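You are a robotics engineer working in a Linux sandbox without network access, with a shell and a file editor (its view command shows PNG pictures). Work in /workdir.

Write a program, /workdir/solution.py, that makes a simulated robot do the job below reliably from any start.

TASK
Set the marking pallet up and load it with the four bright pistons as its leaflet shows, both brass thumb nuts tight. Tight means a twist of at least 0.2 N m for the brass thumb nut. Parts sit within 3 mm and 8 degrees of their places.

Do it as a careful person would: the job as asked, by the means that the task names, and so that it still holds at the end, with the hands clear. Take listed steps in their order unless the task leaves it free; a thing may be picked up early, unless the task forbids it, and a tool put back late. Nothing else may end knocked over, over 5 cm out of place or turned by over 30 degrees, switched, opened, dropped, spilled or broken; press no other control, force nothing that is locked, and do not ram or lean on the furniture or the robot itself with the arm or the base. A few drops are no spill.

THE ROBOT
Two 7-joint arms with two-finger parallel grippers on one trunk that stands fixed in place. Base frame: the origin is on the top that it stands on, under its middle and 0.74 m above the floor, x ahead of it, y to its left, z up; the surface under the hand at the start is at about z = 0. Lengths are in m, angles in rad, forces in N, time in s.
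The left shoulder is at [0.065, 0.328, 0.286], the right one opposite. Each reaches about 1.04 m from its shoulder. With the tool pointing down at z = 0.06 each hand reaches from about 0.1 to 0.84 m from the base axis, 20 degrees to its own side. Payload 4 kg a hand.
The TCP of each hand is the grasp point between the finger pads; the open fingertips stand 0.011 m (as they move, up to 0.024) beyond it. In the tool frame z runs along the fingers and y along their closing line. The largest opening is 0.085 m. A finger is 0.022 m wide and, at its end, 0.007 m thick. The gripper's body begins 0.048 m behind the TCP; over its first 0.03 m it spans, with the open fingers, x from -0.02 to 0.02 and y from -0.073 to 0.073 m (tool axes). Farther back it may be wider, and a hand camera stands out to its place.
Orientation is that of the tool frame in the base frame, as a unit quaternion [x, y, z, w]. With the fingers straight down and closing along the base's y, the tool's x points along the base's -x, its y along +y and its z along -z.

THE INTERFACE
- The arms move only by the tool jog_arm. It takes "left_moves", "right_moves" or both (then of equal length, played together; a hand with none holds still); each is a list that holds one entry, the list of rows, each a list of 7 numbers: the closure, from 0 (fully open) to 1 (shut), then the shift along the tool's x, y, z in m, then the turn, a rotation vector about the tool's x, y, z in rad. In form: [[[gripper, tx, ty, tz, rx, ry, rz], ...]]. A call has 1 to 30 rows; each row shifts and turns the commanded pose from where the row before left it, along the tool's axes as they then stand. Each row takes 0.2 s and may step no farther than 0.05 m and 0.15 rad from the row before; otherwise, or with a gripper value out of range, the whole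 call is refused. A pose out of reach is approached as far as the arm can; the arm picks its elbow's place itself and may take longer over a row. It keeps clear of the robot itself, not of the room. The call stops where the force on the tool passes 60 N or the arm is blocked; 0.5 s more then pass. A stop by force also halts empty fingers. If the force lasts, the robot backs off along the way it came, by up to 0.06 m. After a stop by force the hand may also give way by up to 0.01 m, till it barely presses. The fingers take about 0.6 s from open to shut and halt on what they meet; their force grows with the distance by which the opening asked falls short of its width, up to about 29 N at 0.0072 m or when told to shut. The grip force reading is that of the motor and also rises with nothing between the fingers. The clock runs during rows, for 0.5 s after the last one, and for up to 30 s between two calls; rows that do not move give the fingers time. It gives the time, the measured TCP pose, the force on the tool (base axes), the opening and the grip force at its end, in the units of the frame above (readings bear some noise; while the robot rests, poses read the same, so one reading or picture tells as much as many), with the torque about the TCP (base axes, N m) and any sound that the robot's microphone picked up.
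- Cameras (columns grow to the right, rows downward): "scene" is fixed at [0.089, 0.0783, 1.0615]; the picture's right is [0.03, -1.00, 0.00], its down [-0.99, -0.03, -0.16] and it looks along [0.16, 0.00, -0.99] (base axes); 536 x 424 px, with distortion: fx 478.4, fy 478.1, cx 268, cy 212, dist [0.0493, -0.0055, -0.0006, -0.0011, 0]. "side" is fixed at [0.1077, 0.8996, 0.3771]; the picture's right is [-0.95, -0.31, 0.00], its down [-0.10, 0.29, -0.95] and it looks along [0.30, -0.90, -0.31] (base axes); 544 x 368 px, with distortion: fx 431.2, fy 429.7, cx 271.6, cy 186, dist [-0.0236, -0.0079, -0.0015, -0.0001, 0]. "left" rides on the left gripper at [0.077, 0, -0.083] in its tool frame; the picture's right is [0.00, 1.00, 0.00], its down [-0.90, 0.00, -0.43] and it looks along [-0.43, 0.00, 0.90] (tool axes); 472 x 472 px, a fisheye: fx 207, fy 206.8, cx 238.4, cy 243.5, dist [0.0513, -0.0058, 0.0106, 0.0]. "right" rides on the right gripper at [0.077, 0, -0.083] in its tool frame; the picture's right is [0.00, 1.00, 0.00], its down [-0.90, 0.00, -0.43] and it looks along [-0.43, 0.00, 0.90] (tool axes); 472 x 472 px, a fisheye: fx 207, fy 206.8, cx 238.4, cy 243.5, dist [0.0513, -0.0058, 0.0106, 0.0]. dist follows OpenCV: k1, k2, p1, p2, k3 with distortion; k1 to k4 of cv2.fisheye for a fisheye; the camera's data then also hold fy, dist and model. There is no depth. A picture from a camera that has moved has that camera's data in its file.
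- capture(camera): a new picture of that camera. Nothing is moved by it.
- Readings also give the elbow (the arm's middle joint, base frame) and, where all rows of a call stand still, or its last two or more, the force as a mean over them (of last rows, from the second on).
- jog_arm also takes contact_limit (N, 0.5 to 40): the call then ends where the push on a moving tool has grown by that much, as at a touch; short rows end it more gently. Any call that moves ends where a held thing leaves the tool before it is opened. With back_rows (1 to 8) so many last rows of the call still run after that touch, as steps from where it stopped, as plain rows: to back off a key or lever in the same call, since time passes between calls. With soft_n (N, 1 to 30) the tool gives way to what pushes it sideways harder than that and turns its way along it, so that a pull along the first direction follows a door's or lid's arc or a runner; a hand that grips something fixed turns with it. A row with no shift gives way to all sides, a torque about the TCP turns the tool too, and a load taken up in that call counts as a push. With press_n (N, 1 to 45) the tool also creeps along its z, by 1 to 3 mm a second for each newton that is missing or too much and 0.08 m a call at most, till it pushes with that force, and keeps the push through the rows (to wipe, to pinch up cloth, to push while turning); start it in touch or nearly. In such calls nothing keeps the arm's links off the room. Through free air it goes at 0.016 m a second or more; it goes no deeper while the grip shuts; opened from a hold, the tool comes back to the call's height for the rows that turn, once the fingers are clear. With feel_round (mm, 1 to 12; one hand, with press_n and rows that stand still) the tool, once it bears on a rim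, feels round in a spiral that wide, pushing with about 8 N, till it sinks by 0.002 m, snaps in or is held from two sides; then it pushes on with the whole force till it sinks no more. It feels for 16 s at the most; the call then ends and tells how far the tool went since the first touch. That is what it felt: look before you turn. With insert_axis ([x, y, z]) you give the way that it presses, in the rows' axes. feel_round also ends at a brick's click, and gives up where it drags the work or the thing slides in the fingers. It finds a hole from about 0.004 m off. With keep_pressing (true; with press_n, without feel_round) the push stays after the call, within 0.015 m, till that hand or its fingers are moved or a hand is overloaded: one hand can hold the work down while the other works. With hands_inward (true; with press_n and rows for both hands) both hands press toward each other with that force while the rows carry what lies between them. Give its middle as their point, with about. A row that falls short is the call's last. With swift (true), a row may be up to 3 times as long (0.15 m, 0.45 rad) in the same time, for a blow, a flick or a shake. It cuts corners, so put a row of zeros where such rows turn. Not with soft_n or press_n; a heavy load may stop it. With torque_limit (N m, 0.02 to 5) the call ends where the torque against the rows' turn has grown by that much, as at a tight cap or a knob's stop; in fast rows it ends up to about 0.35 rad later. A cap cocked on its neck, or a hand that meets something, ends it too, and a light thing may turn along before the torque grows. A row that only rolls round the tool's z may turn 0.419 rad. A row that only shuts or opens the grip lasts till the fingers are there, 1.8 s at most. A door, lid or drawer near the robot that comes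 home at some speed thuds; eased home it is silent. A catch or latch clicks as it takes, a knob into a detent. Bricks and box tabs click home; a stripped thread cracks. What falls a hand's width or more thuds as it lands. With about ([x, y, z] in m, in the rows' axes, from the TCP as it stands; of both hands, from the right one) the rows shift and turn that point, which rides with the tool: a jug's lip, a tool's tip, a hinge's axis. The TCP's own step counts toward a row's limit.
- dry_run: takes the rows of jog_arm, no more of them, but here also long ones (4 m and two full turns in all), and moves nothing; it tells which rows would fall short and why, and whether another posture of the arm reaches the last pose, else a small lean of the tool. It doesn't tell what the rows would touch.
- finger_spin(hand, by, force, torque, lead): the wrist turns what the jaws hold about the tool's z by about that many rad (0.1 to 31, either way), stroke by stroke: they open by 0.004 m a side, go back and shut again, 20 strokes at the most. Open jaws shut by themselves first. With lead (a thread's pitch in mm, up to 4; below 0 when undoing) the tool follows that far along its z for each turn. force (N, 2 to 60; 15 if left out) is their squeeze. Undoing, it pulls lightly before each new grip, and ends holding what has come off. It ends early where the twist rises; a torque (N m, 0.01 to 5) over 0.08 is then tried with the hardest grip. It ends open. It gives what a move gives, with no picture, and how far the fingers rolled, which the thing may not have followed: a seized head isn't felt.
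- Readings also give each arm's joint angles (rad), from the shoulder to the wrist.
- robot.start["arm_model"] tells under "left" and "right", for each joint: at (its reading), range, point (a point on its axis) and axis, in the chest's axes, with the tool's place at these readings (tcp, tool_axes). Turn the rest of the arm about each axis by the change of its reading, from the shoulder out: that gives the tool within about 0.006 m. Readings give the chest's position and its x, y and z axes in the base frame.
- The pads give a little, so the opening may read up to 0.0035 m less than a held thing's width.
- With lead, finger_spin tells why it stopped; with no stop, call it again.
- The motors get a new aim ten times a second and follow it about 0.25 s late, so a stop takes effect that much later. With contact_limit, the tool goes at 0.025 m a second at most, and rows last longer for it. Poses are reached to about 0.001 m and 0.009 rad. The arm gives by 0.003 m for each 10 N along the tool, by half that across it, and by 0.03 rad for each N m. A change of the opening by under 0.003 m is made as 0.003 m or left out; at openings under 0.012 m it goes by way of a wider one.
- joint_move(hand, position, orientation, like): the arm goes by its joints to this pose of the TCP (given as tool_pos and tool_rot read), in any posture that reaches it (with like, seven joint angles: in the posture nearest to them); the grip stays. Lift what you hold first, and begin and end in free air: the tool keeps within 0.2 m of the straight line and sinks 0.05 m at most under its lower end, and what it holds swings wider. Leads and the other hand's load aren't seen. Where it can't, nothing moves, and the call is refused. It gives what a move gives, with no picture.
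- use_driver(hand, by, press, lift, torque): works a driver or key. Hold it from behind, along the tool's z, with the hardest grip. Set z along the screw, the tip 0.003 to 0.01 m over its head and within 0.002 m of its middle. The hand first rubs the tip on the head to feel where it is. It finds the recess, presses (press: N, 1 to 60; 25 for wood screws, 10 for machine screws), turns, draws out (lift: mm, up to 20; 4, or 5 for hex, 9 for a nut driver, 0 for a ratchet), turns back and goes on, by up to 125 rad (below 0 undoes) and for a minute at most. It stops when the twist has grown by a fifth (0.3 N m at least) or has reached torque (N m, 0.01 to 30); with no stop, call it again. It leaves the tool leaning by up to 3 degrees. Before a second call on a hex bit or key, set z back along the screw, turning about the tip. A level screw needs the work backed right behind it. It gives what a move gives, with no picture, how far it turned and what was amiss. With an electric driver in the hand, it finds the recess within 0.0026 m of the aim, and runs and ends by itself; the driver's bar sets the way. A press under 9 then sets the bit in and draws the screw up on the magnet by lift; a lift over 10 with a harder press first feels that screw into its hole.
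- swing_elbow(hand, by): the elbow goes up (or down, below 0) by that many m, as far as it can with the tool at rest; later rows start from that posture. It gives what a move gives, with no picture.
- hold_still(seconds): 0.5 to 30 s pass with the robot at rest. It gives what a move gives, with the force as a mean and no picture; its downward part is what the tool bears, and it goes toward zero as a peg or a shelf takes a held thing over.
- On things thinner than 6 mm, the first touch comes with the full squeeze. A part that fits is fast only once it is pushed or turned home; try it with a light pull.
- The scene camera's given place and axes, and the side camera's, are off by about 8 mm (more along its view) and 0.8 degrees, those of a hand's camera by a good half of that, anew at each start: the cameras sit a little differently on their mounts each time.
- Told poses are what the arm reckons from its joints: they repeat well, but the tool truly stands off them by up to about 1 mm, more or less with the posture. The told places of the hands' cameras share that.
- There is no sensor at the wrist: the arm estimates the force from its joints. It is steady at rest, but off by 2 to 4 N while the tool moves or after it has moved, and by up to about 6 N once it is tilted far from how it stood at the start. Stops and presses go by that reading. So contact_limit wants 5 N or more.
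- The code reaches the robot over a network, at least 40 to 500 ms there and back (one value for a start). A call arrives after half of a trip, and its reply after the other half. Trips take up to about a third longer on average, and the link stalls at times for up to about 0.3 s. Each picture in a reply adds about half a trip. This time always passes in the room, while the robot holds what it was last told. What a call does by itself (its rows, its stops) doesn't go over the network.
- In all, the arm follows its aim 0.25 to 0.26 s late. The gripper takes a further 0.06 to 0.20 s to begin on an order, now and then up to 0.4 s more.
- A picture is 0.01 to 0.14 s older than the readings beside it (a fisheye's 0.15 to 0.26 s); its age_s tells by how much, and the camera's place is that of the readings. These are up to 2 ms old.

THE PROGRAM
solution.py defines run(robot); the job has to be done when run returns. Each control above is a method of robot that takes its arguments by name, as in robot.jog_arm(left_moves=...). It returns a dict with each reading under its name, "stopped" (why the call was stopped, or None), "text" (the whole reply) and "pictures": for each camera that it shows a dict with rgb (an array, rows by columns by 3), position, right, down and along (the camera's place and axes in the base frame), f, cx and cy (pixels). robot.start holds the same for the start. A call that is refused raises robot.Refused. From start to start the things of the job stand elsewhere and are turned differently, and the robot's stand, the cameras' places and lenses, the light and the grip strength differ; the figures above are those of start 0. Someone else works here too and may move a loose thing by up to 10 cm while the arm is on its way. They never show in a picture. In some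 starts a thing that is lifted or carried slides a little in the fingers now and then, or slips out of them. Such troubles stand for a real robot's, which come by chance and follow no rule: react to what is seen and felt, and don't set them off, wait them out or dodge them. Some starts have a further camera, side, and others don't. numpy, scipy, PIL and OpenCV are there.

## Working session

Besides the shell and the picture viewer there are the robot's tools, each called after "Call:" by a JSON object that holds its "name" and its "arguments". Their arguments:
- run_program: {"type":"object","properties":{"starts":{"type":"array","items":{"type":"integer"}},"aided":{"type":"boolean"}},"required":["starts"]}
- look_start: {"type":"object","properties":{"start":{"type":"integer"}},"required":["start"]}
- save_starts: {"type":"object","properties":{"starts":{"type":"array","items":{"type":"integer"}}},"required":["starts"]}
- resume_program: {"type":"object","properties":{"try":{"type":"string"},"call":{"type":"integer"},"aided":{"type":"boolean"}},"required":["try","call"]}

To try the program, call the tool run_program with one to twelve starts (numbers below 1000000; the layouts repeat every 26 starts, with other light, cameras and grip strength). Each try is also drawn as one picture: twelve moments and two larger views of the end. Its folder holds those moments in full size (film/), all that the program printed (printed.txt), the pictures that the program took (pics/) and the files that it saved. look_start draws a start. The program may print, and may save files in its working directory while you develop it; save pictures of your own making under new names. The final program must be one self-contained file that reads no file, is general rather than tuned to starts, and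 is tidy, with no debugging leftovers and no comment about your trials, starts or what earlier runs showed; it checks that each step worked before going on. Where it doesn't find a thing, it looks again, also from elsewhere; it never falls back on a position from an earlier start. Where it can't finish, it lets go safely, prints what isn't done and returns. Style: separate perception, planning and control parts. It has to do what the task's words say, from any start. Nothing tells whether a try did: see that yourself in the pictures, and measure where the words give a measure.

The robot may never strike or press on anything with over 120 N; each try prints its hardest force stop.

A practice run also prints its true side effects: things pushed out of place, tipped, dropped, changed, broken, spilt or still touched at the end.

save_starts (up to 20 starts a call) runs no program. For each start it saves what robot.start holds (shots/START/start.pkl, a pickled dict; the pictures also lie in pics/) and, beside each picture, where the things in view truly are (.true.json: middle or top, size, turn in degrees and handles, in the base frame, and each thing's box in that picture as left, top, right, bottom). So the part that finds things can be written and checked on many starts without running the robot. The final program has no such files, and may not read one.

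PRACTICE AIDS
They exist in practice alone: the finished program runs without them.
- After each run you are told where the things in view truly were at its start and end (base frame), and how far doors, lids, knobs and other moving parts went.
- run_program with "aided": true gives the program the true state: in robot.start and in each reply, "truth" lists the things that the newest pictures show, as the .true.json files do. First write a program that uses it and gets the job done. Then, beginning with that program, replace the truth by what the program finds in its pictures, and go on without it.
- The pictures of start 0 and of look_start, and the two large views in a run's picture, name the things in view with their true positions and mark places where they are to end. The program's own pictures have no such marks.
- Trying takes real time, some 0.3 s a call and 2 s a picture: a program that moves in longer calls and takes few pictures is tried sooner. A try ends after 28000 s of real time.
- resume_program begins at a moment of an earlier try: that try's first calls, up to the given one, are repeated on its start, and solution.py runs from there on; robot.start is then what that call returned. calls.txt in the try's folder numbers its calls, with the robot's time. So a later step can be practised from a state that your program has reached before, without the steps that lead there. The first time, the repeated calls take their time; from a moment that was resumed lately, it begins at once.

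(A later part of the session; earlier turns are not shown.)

```bash
cd /workdir && cat src/60_space.py src/65_planner.py
```

```text
# ======================================================================================
# Planning: free space, postures and routes
# ======================================================================================

SWIVELS = np.radians([0, -15, 15, -30, 30, -50, 50, -75, 75])
LEVERS = np.array([0.7, 0.7, 0.45, 0.55, 0.25, 0.33, 0.1])
LINK_RADII = np.array([0.066] * 4 + [0.06] * 5 + [0.05] * 2)
RAISED = np.array([0, 0.1, 0, 1.15, 0, 1.75, 0])
ROUTE_MARGIN, SIGHT = 0.014, 0.03


@functools.lru_cache(maxsize=None)
def hand_balls(opening, grain):
    """The hand as balls, from the fingertips back; a fine grain also marks the tips' corners."""
    hand = hand_solid(opening)
    corners = [(x * PAD_WIDTH / 2, y * (opening / 2 + out), fingertip(opening), 0)
               for x in (-1, 1) for y in (-1, 1) for out in (0, 0.007)]
    body = np.vstack([hand.balls(grain), camera_mounts().balls(0.014), corners])
    return body[np.argsort(-body[:, 2])]


def travel(a, b):
    """About how far the arm's farthest points go between two postures."""
    return norm((a - b) * LEVERS)


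class Space:
    """What one arm has to keep clear of, and the postures and routes that do."""

    def __init__(self, chain, solid):
        self.chain, self.solid = chain, solid

    def hand_room(self, tools, body):
        """The clearance of balls that ride on the tool, for each of its poses."""
        room = np.full(tools.shape[:-2], SIGHT)
        for chunk in np.array_split(body, -(-len(body) // 48)):
            points = apply(tools, chunk[:, :3])
            near = self.solid.around(points, chunk[:, 3].max() + SIGHT)
            room = np.minimum(room, (near.distance(points) - chunk[:, 3]).min(axis=-1))
        return room

    def arm_room(self, q, body):
        """The clearance of the links from the room, and of the hand from the upper arm."""
        shoulder, elbow, wrist, tool = (v[..., None, :] if v.shape[-1] == 3 else v for v in self.chain.joints(q))
        back = apply(tool, [-0.17 * Z])
        points = np.concatenate([a + np.array(shares)[:, None] * (b - a) for a, b, shares in (
            (shoulder, elbow, (0.45, 0.63, 0.82, 1)), (elbow, wrist, (0.2, 0.4, 0.6, 0.8, 1)),
            (wrist, back, (0.5, 1)))], axis=-2)
        room = (self.solid.around(points, 0.1).distance(points) - LINK_RADII).min(axis=-1)
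        hand, upper = apply(tool, body[:, :3]) - shoulder, elbow - shoulder
        share = np.clip(np.sum(hand * upper, axis=-1) / self.chain.upper ** 2, 0, 1)
        own = norm(hand - share[..., None] * upper) - body[:, 3] - LINK_RADII[0]
        return np.minimum(room, own.min(axis=-1))

    def room(self, q, body):
        return np.minimum(self.arm_room(q, body), self.hand_room(self.chain.tool(q), body))

    def postures(self, tools, *onward):
        """For each pose the easiest posture and its cost, and those at poses that follow from it."""
        body = hand_balls(0.04, 0.02)
        found = np.zeros((1 + len(onward), len(tools), 7))
        costs = np.full(len(tools), np.inf)
        reach = norm(tools[:, :3, 3] - self.chain.hand * tools[:, :3, 2] - self.chain.shoulder)
        possible = (reach > 0.235) & (reach < self.chain.upper + self.chain.fore - 0.004)
        for swivel in SWIVELS:
            todo = np.nonzero(possible & (costs > swivel ** 2 + 0.25))[0]
            if not len(todo):
                break
            q, good = self.chain.solve(tools[todo], swivel)
            chain = [q]
            for goals in onward:
                there, miss = self.chain.refine(q, goals[todo], 4)
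                good &= (miss < MM) & (np.abs(there - q).max(axis=-1) < 1.0)
                chain.append(there)
            chain = np.array(chain)
            slack = self.chain.slack(chain).min(axis=0)
            room = self.arm_room(chain, body).min(axis=0)
            cost = (swivel ** 2 + np.sum(ramp(slack, 0.25, 0.0) ** 2, axis=-1)
                    + ramp(chain[..., 3].min(axis=0), 0.6, 0.1) + ramp(room, SIGHT, 0.0))
            better = good & (slack.min(axis=-1) > 0.04) & (room > 0.004) & (cost < costs[todo])
            costs[todo[better]], found[:, todo[better]] = cost[better], chain[:, better]
        return costs, *found

    def route(self, start, goal, body):
        """Postures between which straight moves of the joints are free, or None."""
        ends = np.array([start, goal])
        end_room = self.room(ends, body)

        def is_free(q):
            away = np.stack([travel(q, end) for end in ends], axis=-1)
            return self.room(q, body) > np.minimum(ROUTE_MARGIN, (end_room - 2 * MM + 0.05 * away).min(axis=-1))

        nodes, verdicts = ends, {}
        for vias in self.detours(ends):
            vias = vias[(self.chain.slack(vias).min(axis=-1) > 0.05) & is_free(vias)]
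            nodes = np.vstack([nodes, vias[:40]])
            lengths = travel(nodes[:, None], nodes) + 0.05
            for edge, free in verdicts.items():
                lengths[edge] = lengths[edge[::-1]] = lengths[edge] if free else np.inf
            for _ in range(80):
                reached, previous = dijkstra(lengths, indices=1, return_predecessors=True)
                if np.isinf(reached[0]):
                    break
                path = [0]
                while path[-1] != 1:
                    path.append(int(previous[path[-1]]))
                for edge in zip(path, path[1:]):
                    if edge not in verdicts:
                        a, b = nodes[list(edge)]
                        steps = np.linspace(a, b, 3 + int(np.abs(a - b) @ LEVERS / 0.025))
                        verdicts[edge] = verdicts[edge[::-1]] = is_free(steps).all()
                    if not verdicts[edge]:
                        lengths[edge] = lengths[edge[::-1]] = np.inf
                        break
                else:
                    return nodes[path[1:]]
        return None

    def detours(self, ends):
        """Ever wilder postures to pass through: the straight way lifted, then drawn in, then any."""
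        line = np.linspace(*ends, 5)
        tools = self.chain.tool(line)
        yield np.vstack([self.chain.refine(line, shifted(tools, lift * Z))[0] for lift in (0.03, 0.07, 0.13, 0.22)])
        yield np.vstack([line + share * (RAISED - line) * [0, 1, 1, 1, 1, 1, 0] for share in (0.4, 0.7, 1)])
        chance = np.random.default_rng(0)
        for spread in (0.25, 0.5, 0.8, 1.1):
            yield ends[0] + chance.random((120, 1)) * (ends[1] - ends[0]) + chance.normal(0, spread, (120, 7))
# ======================================================================================
# Planning: grasps and viewpoints
# ======================================================================================

YAWS = np.radians(np.arange(0, 360, 15))
PITCHES = (0, 8, 15, 22, 30, 40, 50, 60, 72, 90, 120, 150)
CARRY_HEIGHT, HOVER = 0.12, 0.07
PLAY, LEAST_ROOM = 0.009, 0.0012


def lean_cost(angle):
    return 0.5 * (angle / math.radians(25)) ** 2


def pad_fits(kind, length, width, pitch):
    """Costs and poses, closing along y, in which the pads cover a good part of a face."""
    low, high = np.array(kind.face[1:]) * MM
    across = np.linspace(-1, 1, 9) * min(length / 2, 0.45 * PAD_WIDTH)
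    face, below = (np.stack(np.broadcast_arrays(across[:, None], 0, heights), axis=-1).reshape(-1, 3)
                   for heights in (np.linspace(low, high, 12), low - np.linspace(0.6, 8, 6) * MM))
    tip, matrix, options = fingertip(width), turn(Y, math.radians(pitch)) @ TOOL_DOWN, []
    for aside, depth in itertools.product((0, -3.5, 3.5, -7, 7), np.arange(0, 14, 0.5)):
        grasp = pose((low + high) / 2 * Z - matrix @ [aside * MM, 0, tip - depth * MM], matrix)
        on_face, too_low = ((np.abs(p[:, 0]) < PAD_WIDTH / 2) & (p[:, 2] < tip)
                            for p in (apply(inverse(grasp), points) for points in (face, below)))
        if on_face.mean() > 0.42 and (abs(pitch) >= 90 or not too_low.any()):
            options.append((2.5 * (1 - on_face.mean()) + 0.012 * aside ** 2 - 0.002 * depth, aside, depth, grasp))
    chosen = []
    for option in sorted(options, key=lambda o: o[0]):
        if all(option[1] != other[1] or abs(option[2] - other[2]) > 1.9 for other in chosen):
            chosen.append(option)
    return [(cost, grasp) for cost, _, _, grasp in chosen]


@functools.lru_cache(maxsize=None)
def grasps_of(kind):
    """Costs and poses of the tool in a part's axes; a flat handle can also be held by its ends."""
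    length, own, found = kind.face[0] * MM, Space(None, kind.model.solid), []
    sides = [(0.0, length, kind.width, 0.0)] + [(np.pi / 2, kind.width, length, 3.0)] * (length > 0)
    for (yaw, along, width, extra), pitch in itertools.product(sides, {s * p for p in PITCHES for s in (-1, 1)}):
        for cost, grasp in pad_fits(kind, along, width, pitch):
            grasp = flat_pose(0, 0, 0, yaw) @ grasp
            if own.hand_room(grasp, hand_balls(width + PLAY, 0)) > LEAST_ROOM:
                found.append((cost + extra, grasp))
    return found


def approaches(part):
    """Turns of a grasp about the part's axis, skews that the fingers take out as they shut, and costs."""
    kind, frame = part.kind, part.frame
    yaws, rolls = YAWS if kind.is_round else YAWS[::12], [0.0]
    if kind.is_round and 0.2 < tilt_of(frame) < 2.9:
        yaws = yaws + math.atan2(frame[2, 1], frame[2, 0])
    elif not kind.symmetry:
        yaws = yaws - yaw_of(frame)
    elif kind.leans and kind.falls and apply(frame, kind.model.hull)[:, 2].min() < 5 * MM:
        rolls = np.radians([0, -7, 7, -14, 14])
    yaws, rolls = (v.ravel() for v in np.meshgrid(yaws, rolls))
    pivot = pose(np.mean(kind.face[1:]) * MM * Z)
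    bore_hidden = np.abs(np.cos(yaws)) * (kind.is_round and kind.symmetry > 0)
    return (pose(matrix=turn(Z, yaws)), pivot @ pose(matrix=turn(X, rolls)) @ inverse(pivot),
            1.5 * bore_hidden + 50 * rolls ** 2)


def squared(kind, hold):
    """How a part sits in the tool's axes once the pads have turned and centred it."""
    across = hold[1, :3] * ([1, 1, 0] if kind.is_round else Y if abs(hold[1, 1]) > 0.7 else X)
    centre = apply(hold, np.mean(kind.face[1:]) * MM * Z)
    return shifted(turned(hold, swing(hold[:3, :3] @ unit(across), Y), centre), -centre[1] * Y)


def aversion(tools, shunned):
    """The cost of poses that are much like some that did not work."""
    costs = np.zeros(len(tools))
    for tool in shunned:
        alike = np.sum(tools[:, :3, :3] * tool[:3, :3], axis=(1, 2)) > 1 + 2 * math.cos(0.4)
        costs += 5.0 * (alike & (norm(tools[:, :3, 3] - tool[:3, 3]) < 0.02))
    return costs


def shallowness(part, tools):
    """The cost of pads that hardly reach below the middle of a round part that lies on its side."""
    kind = part.kind
    if not kind.is_round or abs(part.frame[2, 2]) > 0.7:
        return 0.0
    corners = apply(tools, [(side * PAD_WIDTH / 2, 0, fingertip(kind.width)) for side in (-1, 1)])
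    middle = apply(part.frame, kind.model.hull)[:, 2].min() + kind.width / 2
    return 8 * ramp(middle - corners[..., 2].min(axis=-1), 0.003, 0.0005)


def least_lift(kind):
    return max(kind.entry + 0.008, 0.03)


def carry_lift(kind, frame):
    """How far a part in this pose has to rise to be carried."""
    return max(CARRY_HEIGHT - apply(frame, kind.model.hull)[:, 2].min(), 0.04)


@dataclass
class Target:
    """Poses that all put a part at one of its places, or on the bench with the cost of going on from there."""

    frames: np.ndarray
    goal: np.ndarray = None
    cost: float = 0.0

    def tools(self, kind, holds):
        """The tool's poses for each hold; where a round part's turn doesn't matter, it isn't heeded."""
        if kind.is_round and (self.goal is None or not kind.symmetry):
            holds = holds @ pose(matrix=turn(Z, -np.arctan2(holds[:, 1, 0], holds[:, 1, 1])))
        return self.frames @ inverse(holds)[:, None]


def place_target(kind, pallet, goal):
    yaws = np.arange(kind.symmetry) * 2 * np.pi / kind.symmetry if kind.symmetry else YAWS
    return Target(pallet @ goal @ pose(matrix=turn(Z, yaws)), goal)


def bench_targets(kind, spots, lying):
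    """The different ways of putting a part at some spots of the bench, upright or on its side."""
    tipped = turn(Y if kind.is_round else X, lying * np.pi / 2)
    if kind.is_round and not lying:
        ways = [turn(Z, YAWS)]
    else:
        twins = turn(Z, YAWS[::12] if kind.symmetry != 1 else YAWS[:1])
        ways = [turn(Z, yaw) @ tipped @ twins for yaw in YAWS[:24 if lying else 24 // kind.symmetry:3]]
    height = -(kind.model.hull @ tipped[2]).min()
    return [Target(pose(spot + height * Z - turns @ kind.model.middle * [1, 1, 0], turns))
            for spot in spots for turns in ways]


@dataclass
class Station:
    """A pose of the tool at a part, the posture from which it gets there, and the part in the tool's axes."""

    tool: np.ndarray
    entry: np.ndarray
    cost: float
    target: Target
    hold: np.ndarray


class Planner:
    """Chooses how one arm takes, puts and views things."""

    def __init__(self, chain, solid, posture):
        self.space, self.posture = Space(chain, solid), posture

    def stations(self, width, tools, entries, *onward):
        """Costs of working at these poses, and the postures at their entries."""
        costs, postures = np.full(len(tools), np.inf), np.zeros((len(tools), 7))
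        body, leans = hand_balls(width + PLAY, 0), np.pi - tilt_of(tools)
        todo = np.nonzero((apply(tools, body[body[:, 3] > 0.01, :3])[..., 2].min(axis=-1) > 0.01) & (leans < 1.4))[0]
        room = self.space.hand_room(tools[todo], body) if len(todo) else np.zeros(0)
        todo, room = todo[room > LEAST_ROOM], room[room > LEAST_ROOM]
        if len(todo):
            cost, _, postures[todo], *_ = self.space.postures(*(poses[todo] for poses in (tools, entries, *onward)))
            todo, room, cost = (values[np.isfinite(cost)] for values in (todo, room, cost))
        if len(todo):
            ends = np.array([poses[todo] for poses in (entries, *onward)])
            free = self.space.hand_room(ends, hand_balls(width + PLAY, 0.012)).min(axis=0)
            for share in (0.15, 0.35, 0.65):
                room = np.minimum(room, self.space.hand_room(ends + (1 - share) * (tools[todo] - ends), body).min(axis=0))
            cost += lean_cost(leans[todo]) + ramp(room, 0.008, 0) + ramp(free, SIGHT, 0)
            costs[todo] = np.where((free > 0) & (room > LEAST_ROOM), cost, np.inf)
        return costs, postures

    def drops(self, kind, holds, targets):
        """For each hold and each pose of some targets: the cost, the tool's pose, the entry and the target."""
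        tools = np.concatenate([target.tools(kind, holds) for target in targets], axis=1)
        owners = [target for target in targets for _ in target.frames]
        lifts = np.concatenate([[carry_lift(kind, t.frames[0]) * Z] * len(t.frames) for t in targets])
        costs, postures = self.stations(kind.width_in(holds[0]), tools.reshape(-1, 4, 4),
                                        shifted(tools, lifts).reshape(-1, 4, 4))
        costs = costs.reshape(tools.shape[:2]) + [target.cost for target in owners]
        return costs, tools, postures.reshape(*costs.shape, 7), owners

    def placing(self, kind, hold, targets, shunned=()):
        """The best way to put a part, held in this pose of the tool's axes, at one of some targets."""
        (costs,), (tools,), (postures,), owners = self.drops(kind, hold[None], targets)
        costs += 0.5 * travel(postures, self.posture) + aversion(tools, shunned)
        i = np.argmin(costs)
        return Station(tools[i], postures[i], costs[i], owners[i], hold) if np.isfinite(costs[i]) else None

    def grasps_for(self, kind, targets):
        """Some of the best grasps of each pitch with which a part can be put at one of its places."""
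        spins = pose(matrix=turn(Z, YAWS[:1] if not kind.symmetry else YAWS[:12] if kind.is_round else YAWS[::12]))
        found = {}
        for cost, grasp in sorted(grasps_of(kind), key=lambda option: option[0]):
            alike = found.setdefault(tuple(grasp[:3, 2].round(2)), [])
            if len(alike) < 2 and np.isfinite(self.drops(kind, inverse(spins @ grasp), targets)[0]).any():
                alike.append((cost, grasp))
        return sum(found.values(), [])

    def picking(self, part, targets, grasps, shunned=(), limit=np.inf):
        """The best way to take a part so that it can then be put at one of some targets."""
        kind, best = part.kind, None
        spins, skews, extra = approaches(part)
        tilts = tilt_of(np.array([part.frame] + [target.frames[0] for target in targets]))
        options = []
        for cost, grasp in grasps:
            leaning = lean_cost(np.pi - tilt_of(grasp) - tilts)
            options.append((cost + leaning[0] + leaning[1:] + [t.cost + 0.3 for t in targets], cost, grasp))
        for least, grasp_cost, grasp in sorted(options, key=lambda option: option[0].min()):
            hopeful = [target for target, cost in zip(targets, least) if cost < limit]
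            if not hopeful:
                continue
            tools = part.frame @ skews @ spins @ grasp
            costs, postures = self.stations(kind.width_in(inverse(grasp)), tools, tools @ pose(-HOVER * Z),
                                            shifted(tools, least_lift(kind) * Z))
            costs += grasp_cost + extra + 0.3 * travel(postures, self.posture) + 3 * tools[:, 2, 1] ** 2
            costs += aversion(tools, shunned) + shallowness(part, tools)
            usable = [i for i in np.argsort(costs)[:48 // len(hopeful[0].frames)] if costs[i] < limit]
            if usable:
                holds = inverse(spins[usable] @ grasp)
                totals, _, ends, owners = self.drops(kind, holds, hopeful)
                totals += costs[usable, None] + 0.3 * travel(postures[usable, None], ends)
                i, j = np.unravel_index(np.argmin(totals), totals.shape)
                if totals[i, j] < limit:
                    limit = totals[i, j]
                    best = Station(tools[usable[i]], postures[usable[i]], limit, owners[j], holds[i])
        return best

    def spinning(self, seat):
        """The best pose from which to spin a nut down to its seat: the most upright one."""
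        rim, grasp = np.mean(NUT.face[1:]) * MM * Z, min(grasps_of(NUT), key=lambda o: o[0] - tilt_of(o[1]))[1]
        for lean in np.radians([0, 2, 4, 6, 8, 11]):
            leans = turn(Z, YAWS[::3]) @ turn(X, lean) @ turn(Z, -YAWS[::3]) if lean else np.eye(3)[None]
            tools = (seat @ pose(rim) @ pose(matrix=leans[:, None] @ turn(Z, YAWS[::2])) @ pose(-rim) @ grasp).reshape(-1, 4, 4)
            costs, postures = self.stations(NUT.width, tools, shifted(tools, 0.05 * Z))
            costs += 20 * lean + travel(postures, self.posture)
            if np.isfinite(costs.min()):
                i = np.argmin(costs)
                return Station(tools[i], postures[i], costs[i], None, inverse(tools[i]) @ seat)
        return None

    def widest_opening(self, width, tool):
        """How far the fingers can be opened round a part without meeting its neighbours."""
        for play in (0.026, 0.02, 0.014):
            if self.space.hand_room(tool, hand_balls(width + play, 0)) > 0.004:
                return width + play
        return width + PLAY

    def vantage(self, point, distance, yaw=None, pitch=0.0, bearing=(0.0, 0.0)):
        """A posture that shows a point, near a wished yaw and pitch of the tool and at a bearing in its x and y."""
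        yaws, pitches, scales = (v.ravel() for v in np.meshgrid(
            YAWS, np.radians([0, -15, 15, -30, 30, -45, 45]), [1, 1.3]))
        matrices = turn(Z, yaws) @ turn(Y, pitches) @ TOOL_DOWN
        eyes = point - matrices @ unit([*np.tan(bearing), 1]) * (distance * scales)[:, None]
        tools = pose(eyes - matrices @ HAND_CAMERA, matrices)
        wishes = 6 * (pitches - pitch) ** 2 + 3 * (scales - 1) + (0 if yaw is None else 2 * wrap(yaws - yaw) ** 2)
        wishes += 20 * np.maximum(0, self.space.chain.shoulder[0] + 0.08 - tools[:, 0, 3])
        wishes[self.space.hand_room(tools, hand_balls(FULL_OPENING, 0.014)) < ROUTE_MARGIN] = np.inf
        order = [i for i in np.argsort(wishes) if np.isfinite(wishes[i])
                 and self.space.solid.entry(eyes[i], point) > 1 - 0.07 / distance]
        for chunk in np.array_split(order, len(order) // 48 + 1):
            if len(chunk):
                costs, postures = self.space.postures(tools[chunk])
                costs += wishes[chunk] + 0.8 * travel(postures, self.posture)
                if np.isfinite(costs.min()):
                    return postures[np.argmin(costs)]
        return None


def rest_posture(chain, solid):
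    """A posture that holds an arm high and out to its own side."""
    bearings = math.copysign(1, chain.shoulder[1]) * np.radians([50, 35, 65, 20, 0])
    postures = (RAISED + [(bearing, lean, 0, 0, 0, 0, 0) for lean in (0, 0.2) for bearing in bearings]) * chain.sense
    room = Space(chain, solid).room(postures, hand_balls(FULL_OPENING, 0.014))
    return postures[np.argmax(np.minimum(room, 0.025))]


def spare_spots(scene, part, chains, stand):
    """Free places on the bench, within easy reach, where a part can be stood to be gripped anew."""
    cells = scene.ground.bare_spots()
    things = scene.obstacles(part)[1:]
    room = np.minimum(things.distance(cells + 0.01 * Z), things.distance(cells + 0.1 * Z) - 0.03)
    reach = np.min([np.abs(norm((cells - chain.shoulder)[:, :2]) - 0.45) for chain in chains], axis=0)
    girth = norm(part.kind.model.hull[:, :2]).max()
    costs = 40 * np.maximum(0, girth + 0.045 - room) + 30 * reach ** 2 + norm(cells - scene.pallet[:3, 3])
    costs += 8 * np.maximum(0, 0.25 - stand.distance(cells + 0.05 * Z))
    costs[room < girth + 0.008] = np.inf
    spots = []
    while len(spots) < 4 and np.isfinite(costs.min(initial=np.inf)):
        cell = cells[np.argmin(costs)]
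        spots.append(cell)
        costs[norm(cells - cell) < 0.1] = np.inf
    return spots
```

```bash
cd /workdir && cat src/70_arm.py src/75_scout.py
```

```text
# ======================================================================================
# Control: the arms
# ======================================================================================

LEG = 1.1


class Trouble(Exception):
    """A step did not go as planned; it may go better when tried again."""


class Arm:
    """One arm's readings and moves, and what it holds."""

    def __init__(self, rig, side, start):
        self.rig, self.side = rig, side
        self.chain = Chain(start["arm_model"][side], start["chest position"])
        self.read(start)
        self.aim, self.closure = self.tool, 0.0
        self.mount = self.rest = self.kind = self.hold = None

    def read(self, reply):
        turn_now = Rotation.from_quat(reply[self.side + "_tool_rot"]).as_matrix()
        self.tool = pose(reply[self.side + "_tool_pos"], turn_now)
        self.posture = np.array(reply[self.side + "_joint angles"], float)
        self.force = np.array(reply[self.side + "_ft_force"], float)
        self.torque = np.array(reply[self.side + "_torque"], float)
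        self.opening = float(reply[self.side + "_opening"])

    def solid(self, posture=None):
        if posture is None:
            return arm_solid(self.chain, self.posture) + (hand_solid(self.opening) + camera_mounts()).moved(self.tool)
        hand = hand_solid(FULL_OPENING) + camera_mounts()
        return arm_solid(self.chain, posture) + hand.moved(self.chain.tool(posture))

    def facing(self, point):
        """The yaw that points from this arm's base to a point."""
        return math.atan2(*(point - self.chain.shoulder)[1::-1])

    def load(self):
        return self.kind.model.solid.moved(self.hold) if self.kind else Solid()

    def balls(self):
        return np.vstack([hand_balls(round(self.opening, 3), 0.012), self.load().balls(0.008)])

    def has_lost_load(self):
        width = self.kind.width_in(self.hold) if self.kind else 0.0
        return self.opening < min(width - 0.004, 0.6 * width + 0.01)

    def play(self, rows, **options):
        """Plays rows of shifts and turns; gives why they were stopped, if they were."""
        for first in range(0, len(rows), 30):
            moves = [[[self.closure, *map(float, row)] for row in rows[first:first + 30]]]
            reply = self.rig.call("jog_arm", **{self.side + "_moves": moves}, **options)
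            if reply["stopped"] or "commanded pose" in reply["text"] or "press_n" in options:
                self.aim = self.tool
                return reply["stopped"] or "the pose was not reached"
        return None

    def jog(self, goal, step=0.03, spin=0.12, pause=0, **options):
        """Goes straight to a pose; gives why it was stopped, if it was."""
        distance, angle = gap(self.aim, goal)
        way = between(self.aim, goal, np.linspace(0, 1, 2 + int(max(distance / step, angle / spin))))
        rows = [(*move[:3, 3], *rotvec(move[:3, :3])) for move in inverse(way[:-1]) @ way[1:]]
        start, self.aim = self.aim, goal
        stopped = self.play(rows + [np.zeros(6)] * pause, **options)
        if stopped and "row's line" in stopped and distance > MM:
            self.aim = between(start, goal, (self.tool - start)[:3, 3] @ (goal - start)[:3, 3] / distance ** 2)
        return stopped

    def rise(self, height, **options):
        stopped = self.jog(shifted(self.aim, height * Z), **options)
        if height > 0.02 and gap(self.aim, self.tool)[0] > 1.4 * MM:
            self.aim = self.tool
        return stopped

    def set_opening(self, opening):
        self.closure = float(np.clip(1 - opening / FULL_OPENING, 0, 1))
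        self.play([np.zeros(6)])

    def follow(self, route):
        """Goes by the joints from posture to posture; tells whether it got there."""
        for posture in route:
            legs = 1 + int(np.abs(posture - self.posture)[:6].max() / LEG)
            for leg in np.linspace(self.posture, posture, legs + 1)[1:]:
                tool = self.chain.tool(leg)
                try:
                    reply = self.rig.call(
                        "joint_move", hand=self.side, position=tool[:3, 3].tolist(), like=leg.tolist(),
                        orientation=Rotation.from_matrix(tool[:3, :3]).as_quat().tolist())
                except Trouble:
                    return False
                self.aim = self.tool if reply["stopped"] else tool
                elbows = self.chain.joints(np.array([leg, self.posture]))[1]
                if reply["stopped"] or norm(elbows[0] - elbows[1]) > 0.07:
                    return False
        return True

    def feel_for_hole(self, force, radius):
        """Presses the held part straight down and feels round till it sinks."""
        self.play([np.zeros(6)] * 2, press_n=force, feel_round=radius / MM, insert_axis=(-self.tool[2, :3]).tolist())

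    def spin(self, angle, torque, pitch):
        """Screws what lies between the fingers on; tells whether it came to a stop."""
        reply = self.rig.call("finger_spin", hand=self.side, by=angle, force=15, torque=torque, lead=pitch)
        self.aim, self.closure = self.tool, 1 - self.opening / FULL_OPENING
        return "twist" in reply["text"]

    def make_room_to_roll(self, angle):
        """Rolls the open hand back if its last joint is too near its limit to roll on by an angle."""
        if self.posture[6] + angle > self.chain.high[6] - 0.1:
            self.jog(self.aim @ flat_pose(0, 0, 0, -angle))


class Rig:
    """The robot: passes calls on, keeps the arms' readings and takes pictures."""

    def __init__(self, robot):
        self.robot = robot
        self.arms = [Arm(self, side, robot.start) for side in ("left", "right")]
        self.stand = stand_solid([arm.chain for arm in self.arms])

    def call(self, name, **arguments):
        try:
            reply = getattr(self.robot, name)(**arguments)
        except self.robot.Refused as refusal:
            raise Trouble(f"the robot refused {name}: {refusal}") from refusal
        for arm in self.arms:
            arm.read(reply)
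        return reply

    def other(self, arm):
        return next(other for other in self.arms if other is not arm)

    def view(self, picture):
        body = self.stand + joined(arm.solid() for arm in self.arms)
        return View(picture, body[body.distances(np.array(picture["position"], float)) > 0.012])

    def capture(self, camera):
        return self.view(self.robot.capture(camera=camera)["pictures"][camera])

    def look(self, arm):
        view = self.capture(arm.side)
        if arm.mount is not None:
            view.frame, view.trust = view.told @ arm.mount, 1
        return view
# ======================================================================================
# Control: getting about and looking
# ======================================================================================

CALIBRATION_VIEWS = ((0.36, 0, 0, (0, 0)), (0.25, -70, 0, (0, 22)), (0.19, -150, 0, (-12, 0)),
                     (0.25, 0, -15, (10, 0)), (0.25, 70, 0, (0, -22)))
INSPECTION_VIEWS = ((0.24, 0, 0, (0, 24)), (0.24, 0, 0, (0, -24)))
PLAIN_BORE = 0.6


class Scout:
    """Takes the arms through free space, and keeps the scene up to date from their cameras."""

    def __init__(self, robot):
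        self.rig, self.scene = Rig(robot), Scene()
        self.cameras = list(robot.start["pictures"])
        self.first_views = [self.rig.view(picture) for picture in robot.start["pictures"].values()]
        self.arm = None

    def planner(self, arm, but=None):
        other = self.rig.other(arm)
        solid = self.scene.obstacles(but) + self.rig.stand + other.solid(other.rest)
        return Planner(arm.chain, solid, arm.posture)

    def reach(self, arm, posture):
        """Takes an arm to a posture by a free route; tells whether it got there."""
        for _ in range(3):
            solid = self.scene.obstacles() + self.rig.stand + self.rig.other(arm).solid()
            route = Space(arm.chain, solid).route(arm.posture, posture, arm.balls())
            if route is not None and arm.follow(route):
                return True
            self.check_load(arm)
            if arm.tool[2, 3] < 2 * CARRY_HEIGHT:
                arm.rise(0.03, step=0.005, contact_limit=12)
            elif route is None:
                break
        return False

    def go(self, arm, posture):
        if not self.reach(arm, posture):
            raise Trouble("found no way for the arm")
        self.check_load(arm)

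    def check_load(self, arm):
        if arm.has_lost_load():
            kind, arm.kind = arm.kind, None
            self.scene.expect_change(arm.tool[:3, 3], kind)
            raise Trouble(f"the {kind.name} slipped out of the fingers")

    def park(self, arm):
        if travel(arm.posture, arm.rest) > 0.1:
            self.go(arm, arm.rest)

    def employ(self, arm):
        """Clears the way for one arm, and measures its camera if that is still to do."""
        self.park(self.rig.other(arm))
        if arm.mount is None:
            self.calibrate(arm)
        self.arm = arm

    def view_from(self, arm, point, distance, **wishes):
        """A picture of a point, or None if the arm can't get where it would show it."""
        posture = self.planner(arm).vantage(point, distance, **wishes)
        if posture is None or not self.reach(arm, posture):
            return None
        arm.set_opening(FULL_OPENING)
        return self.rig.look(arm)

    def look_at(self, point, distance, focus=None, **wishes):
        view = self.view_from(self.arm, point, distance, **wishes)
        if view:
            self.scene.update(view, focus if focus and self.scene.in_sight(view, focus) else None)

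    def find_bore(self, piston):
        """Looks at a standing piston from the sides, first where its pin bore seems to be, till that shows plainly."""
        facing = self.arm.facing(piston.middle)
        for side in facing + np.radians([45, -45, 90, 0, 70]):
            if piston.bore >= PLAIN_BORE or piston.fallen or piston not in self.scene.parts:
                return
            side = yaw_of(piston.frame) + np.pi / 2 if piston.bore > 0 else side
            turns = {sign: wrap(side - sign * math.radians(70) - facing, np.pi) for sign in (-1, 1)}
            sign = min(turns, key=lambda sign: abs(turns[sign]))
            self.look_at(piston.middle, 0.2, piston, yaw=facing + turns[sign], bearing=np.radians([-20, sign * 45]))

    def pallet_views(self, arm, layout, offset=0.0):
        """Pictures of the pallet from distances, yaws, pitches and bearings; yaw 0 faces away from the arm."""
        centre = self.scene.pallet[:3, 3]
        views = [self.view_from(arm, centre, distance, yaw=arm.facing(centre) + offset + math.radians(yaw),
                                pitch=math.radians(pitch), bearing=np.radians(bearing))
                 for distance, yaw, pitch, bearing in layout]
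        return [view for view in views if view]

    def calibrate(self, arm):
        """Measures a hand's camera on the pallet, and the pallet with it."""
        scene = self.scene
        for offset in (0.0, 0.5, -0.5):
            views = self.pallet_views(arm, CALIBRATION_VIEWS, offset)
            if len(views) < 3:
                continue
            pallet = scene.pallet if scene.views else levelled(find_pallet(views[0]).frame)
            mount, fit = calibrate([(view, view.blockers + scene.solids()) for view in views], pallet)
            if fit.support > 0.7:
                break
        else:
            raise Trouble(f"the {arm.side} hand's camera could not be measured")
        arm.mount = mount
        scene.set_pallet(fit.frame)
        for view in views:
            view.trust = 1
        if not scene.views:
            scene.read_layout(self.first_views + views)
        for view in views:
            scene.update(view)

    def find_layout(self):
        """Finds the pallet; where the arms may hide it, they are drawn up and aside for another look."""
        self.scene.read_layout(self.first_views)
        for _ in range(2):
            if self.scene.pallet is None:
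                for arm in self.rig.arms:
                    arm.jog(shifted(arm.aim, [0, math.copysign(0.1, arm.chain.shoulder[1]), 0.04]), contact_limit=12)
                self.first_views = [self.rig.capture(camera) for camera in self.cameras]
                self.scene.read_layout(self.first_views)
        if self.scene.pallet is None:
            raise Trouble("found no pallet")

    def survey(self):
        """Finds the pallet, the kit board and all the parts."""
        scene = self.scene
        self.find_layout()
        for arm in self.rig.arms:
            arm.rest = rest_posture(arm.chain, scene.obstacles() + self.rig.stand)
        self.employ(min(self.rig.arms, key=lambda arm: -arm.chain.shoulder[1] * scene.middle()[1]))
        if scene.kit is not None:
            for along in (0.1, -0.06):
                self.look_at(scene.kit[:3, 3] + along * X, 0.26)
        self.search(STEPS, scene.middle())

    def search(self, kinds, near):
        """Follows hints and looks over the bench, from a point outward, till none of some kinds is missing."""
        scene, spots, checked = self.scene, self.scene.ground.spots, []
        wanted = (scene.obstacles()[1:].distance(spots + 0.03 * Z) > 0) & (self.rig.stand.distance(spots) > 0.01)
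        wanted &= (spots[..., 1] < scene.bench_end) & (spots[..., 1] > scene.bench_end - 0.9)
        while missing := [kind for kind in kinds if scene.missing(kind)]:
            hints = [hint for hint in scene.hints(missing, near) if all(norm(hint[0] - p) > 0.04 for p in checked)]
            if hints:
                point, part = hints[0]
                checked.append(point)
                self.look_at(point, 0.17, part)
            elif (spot := scene.ground.next_search(wanted, near)) is not None:
                self.look_at(spot, 0.27)
            else:
                return

    def inspect(self):
        """Looks at the pallet from two sides, and checks that what was seated still is."""
        square = wrap(yaw_of(self.scene.pallet) + np.pi / 2 - self.arm.facing(self.scene.pallet[:3, 3]), np.pi)
        views = self.pallet_views(self.arm, INSPECTION_VIEWS, square)
        for view in views:
            self.scene.follow_pallet(view)
        self.scene.check_seated(views)
        for view in views:
            self.scene.update(view)
```

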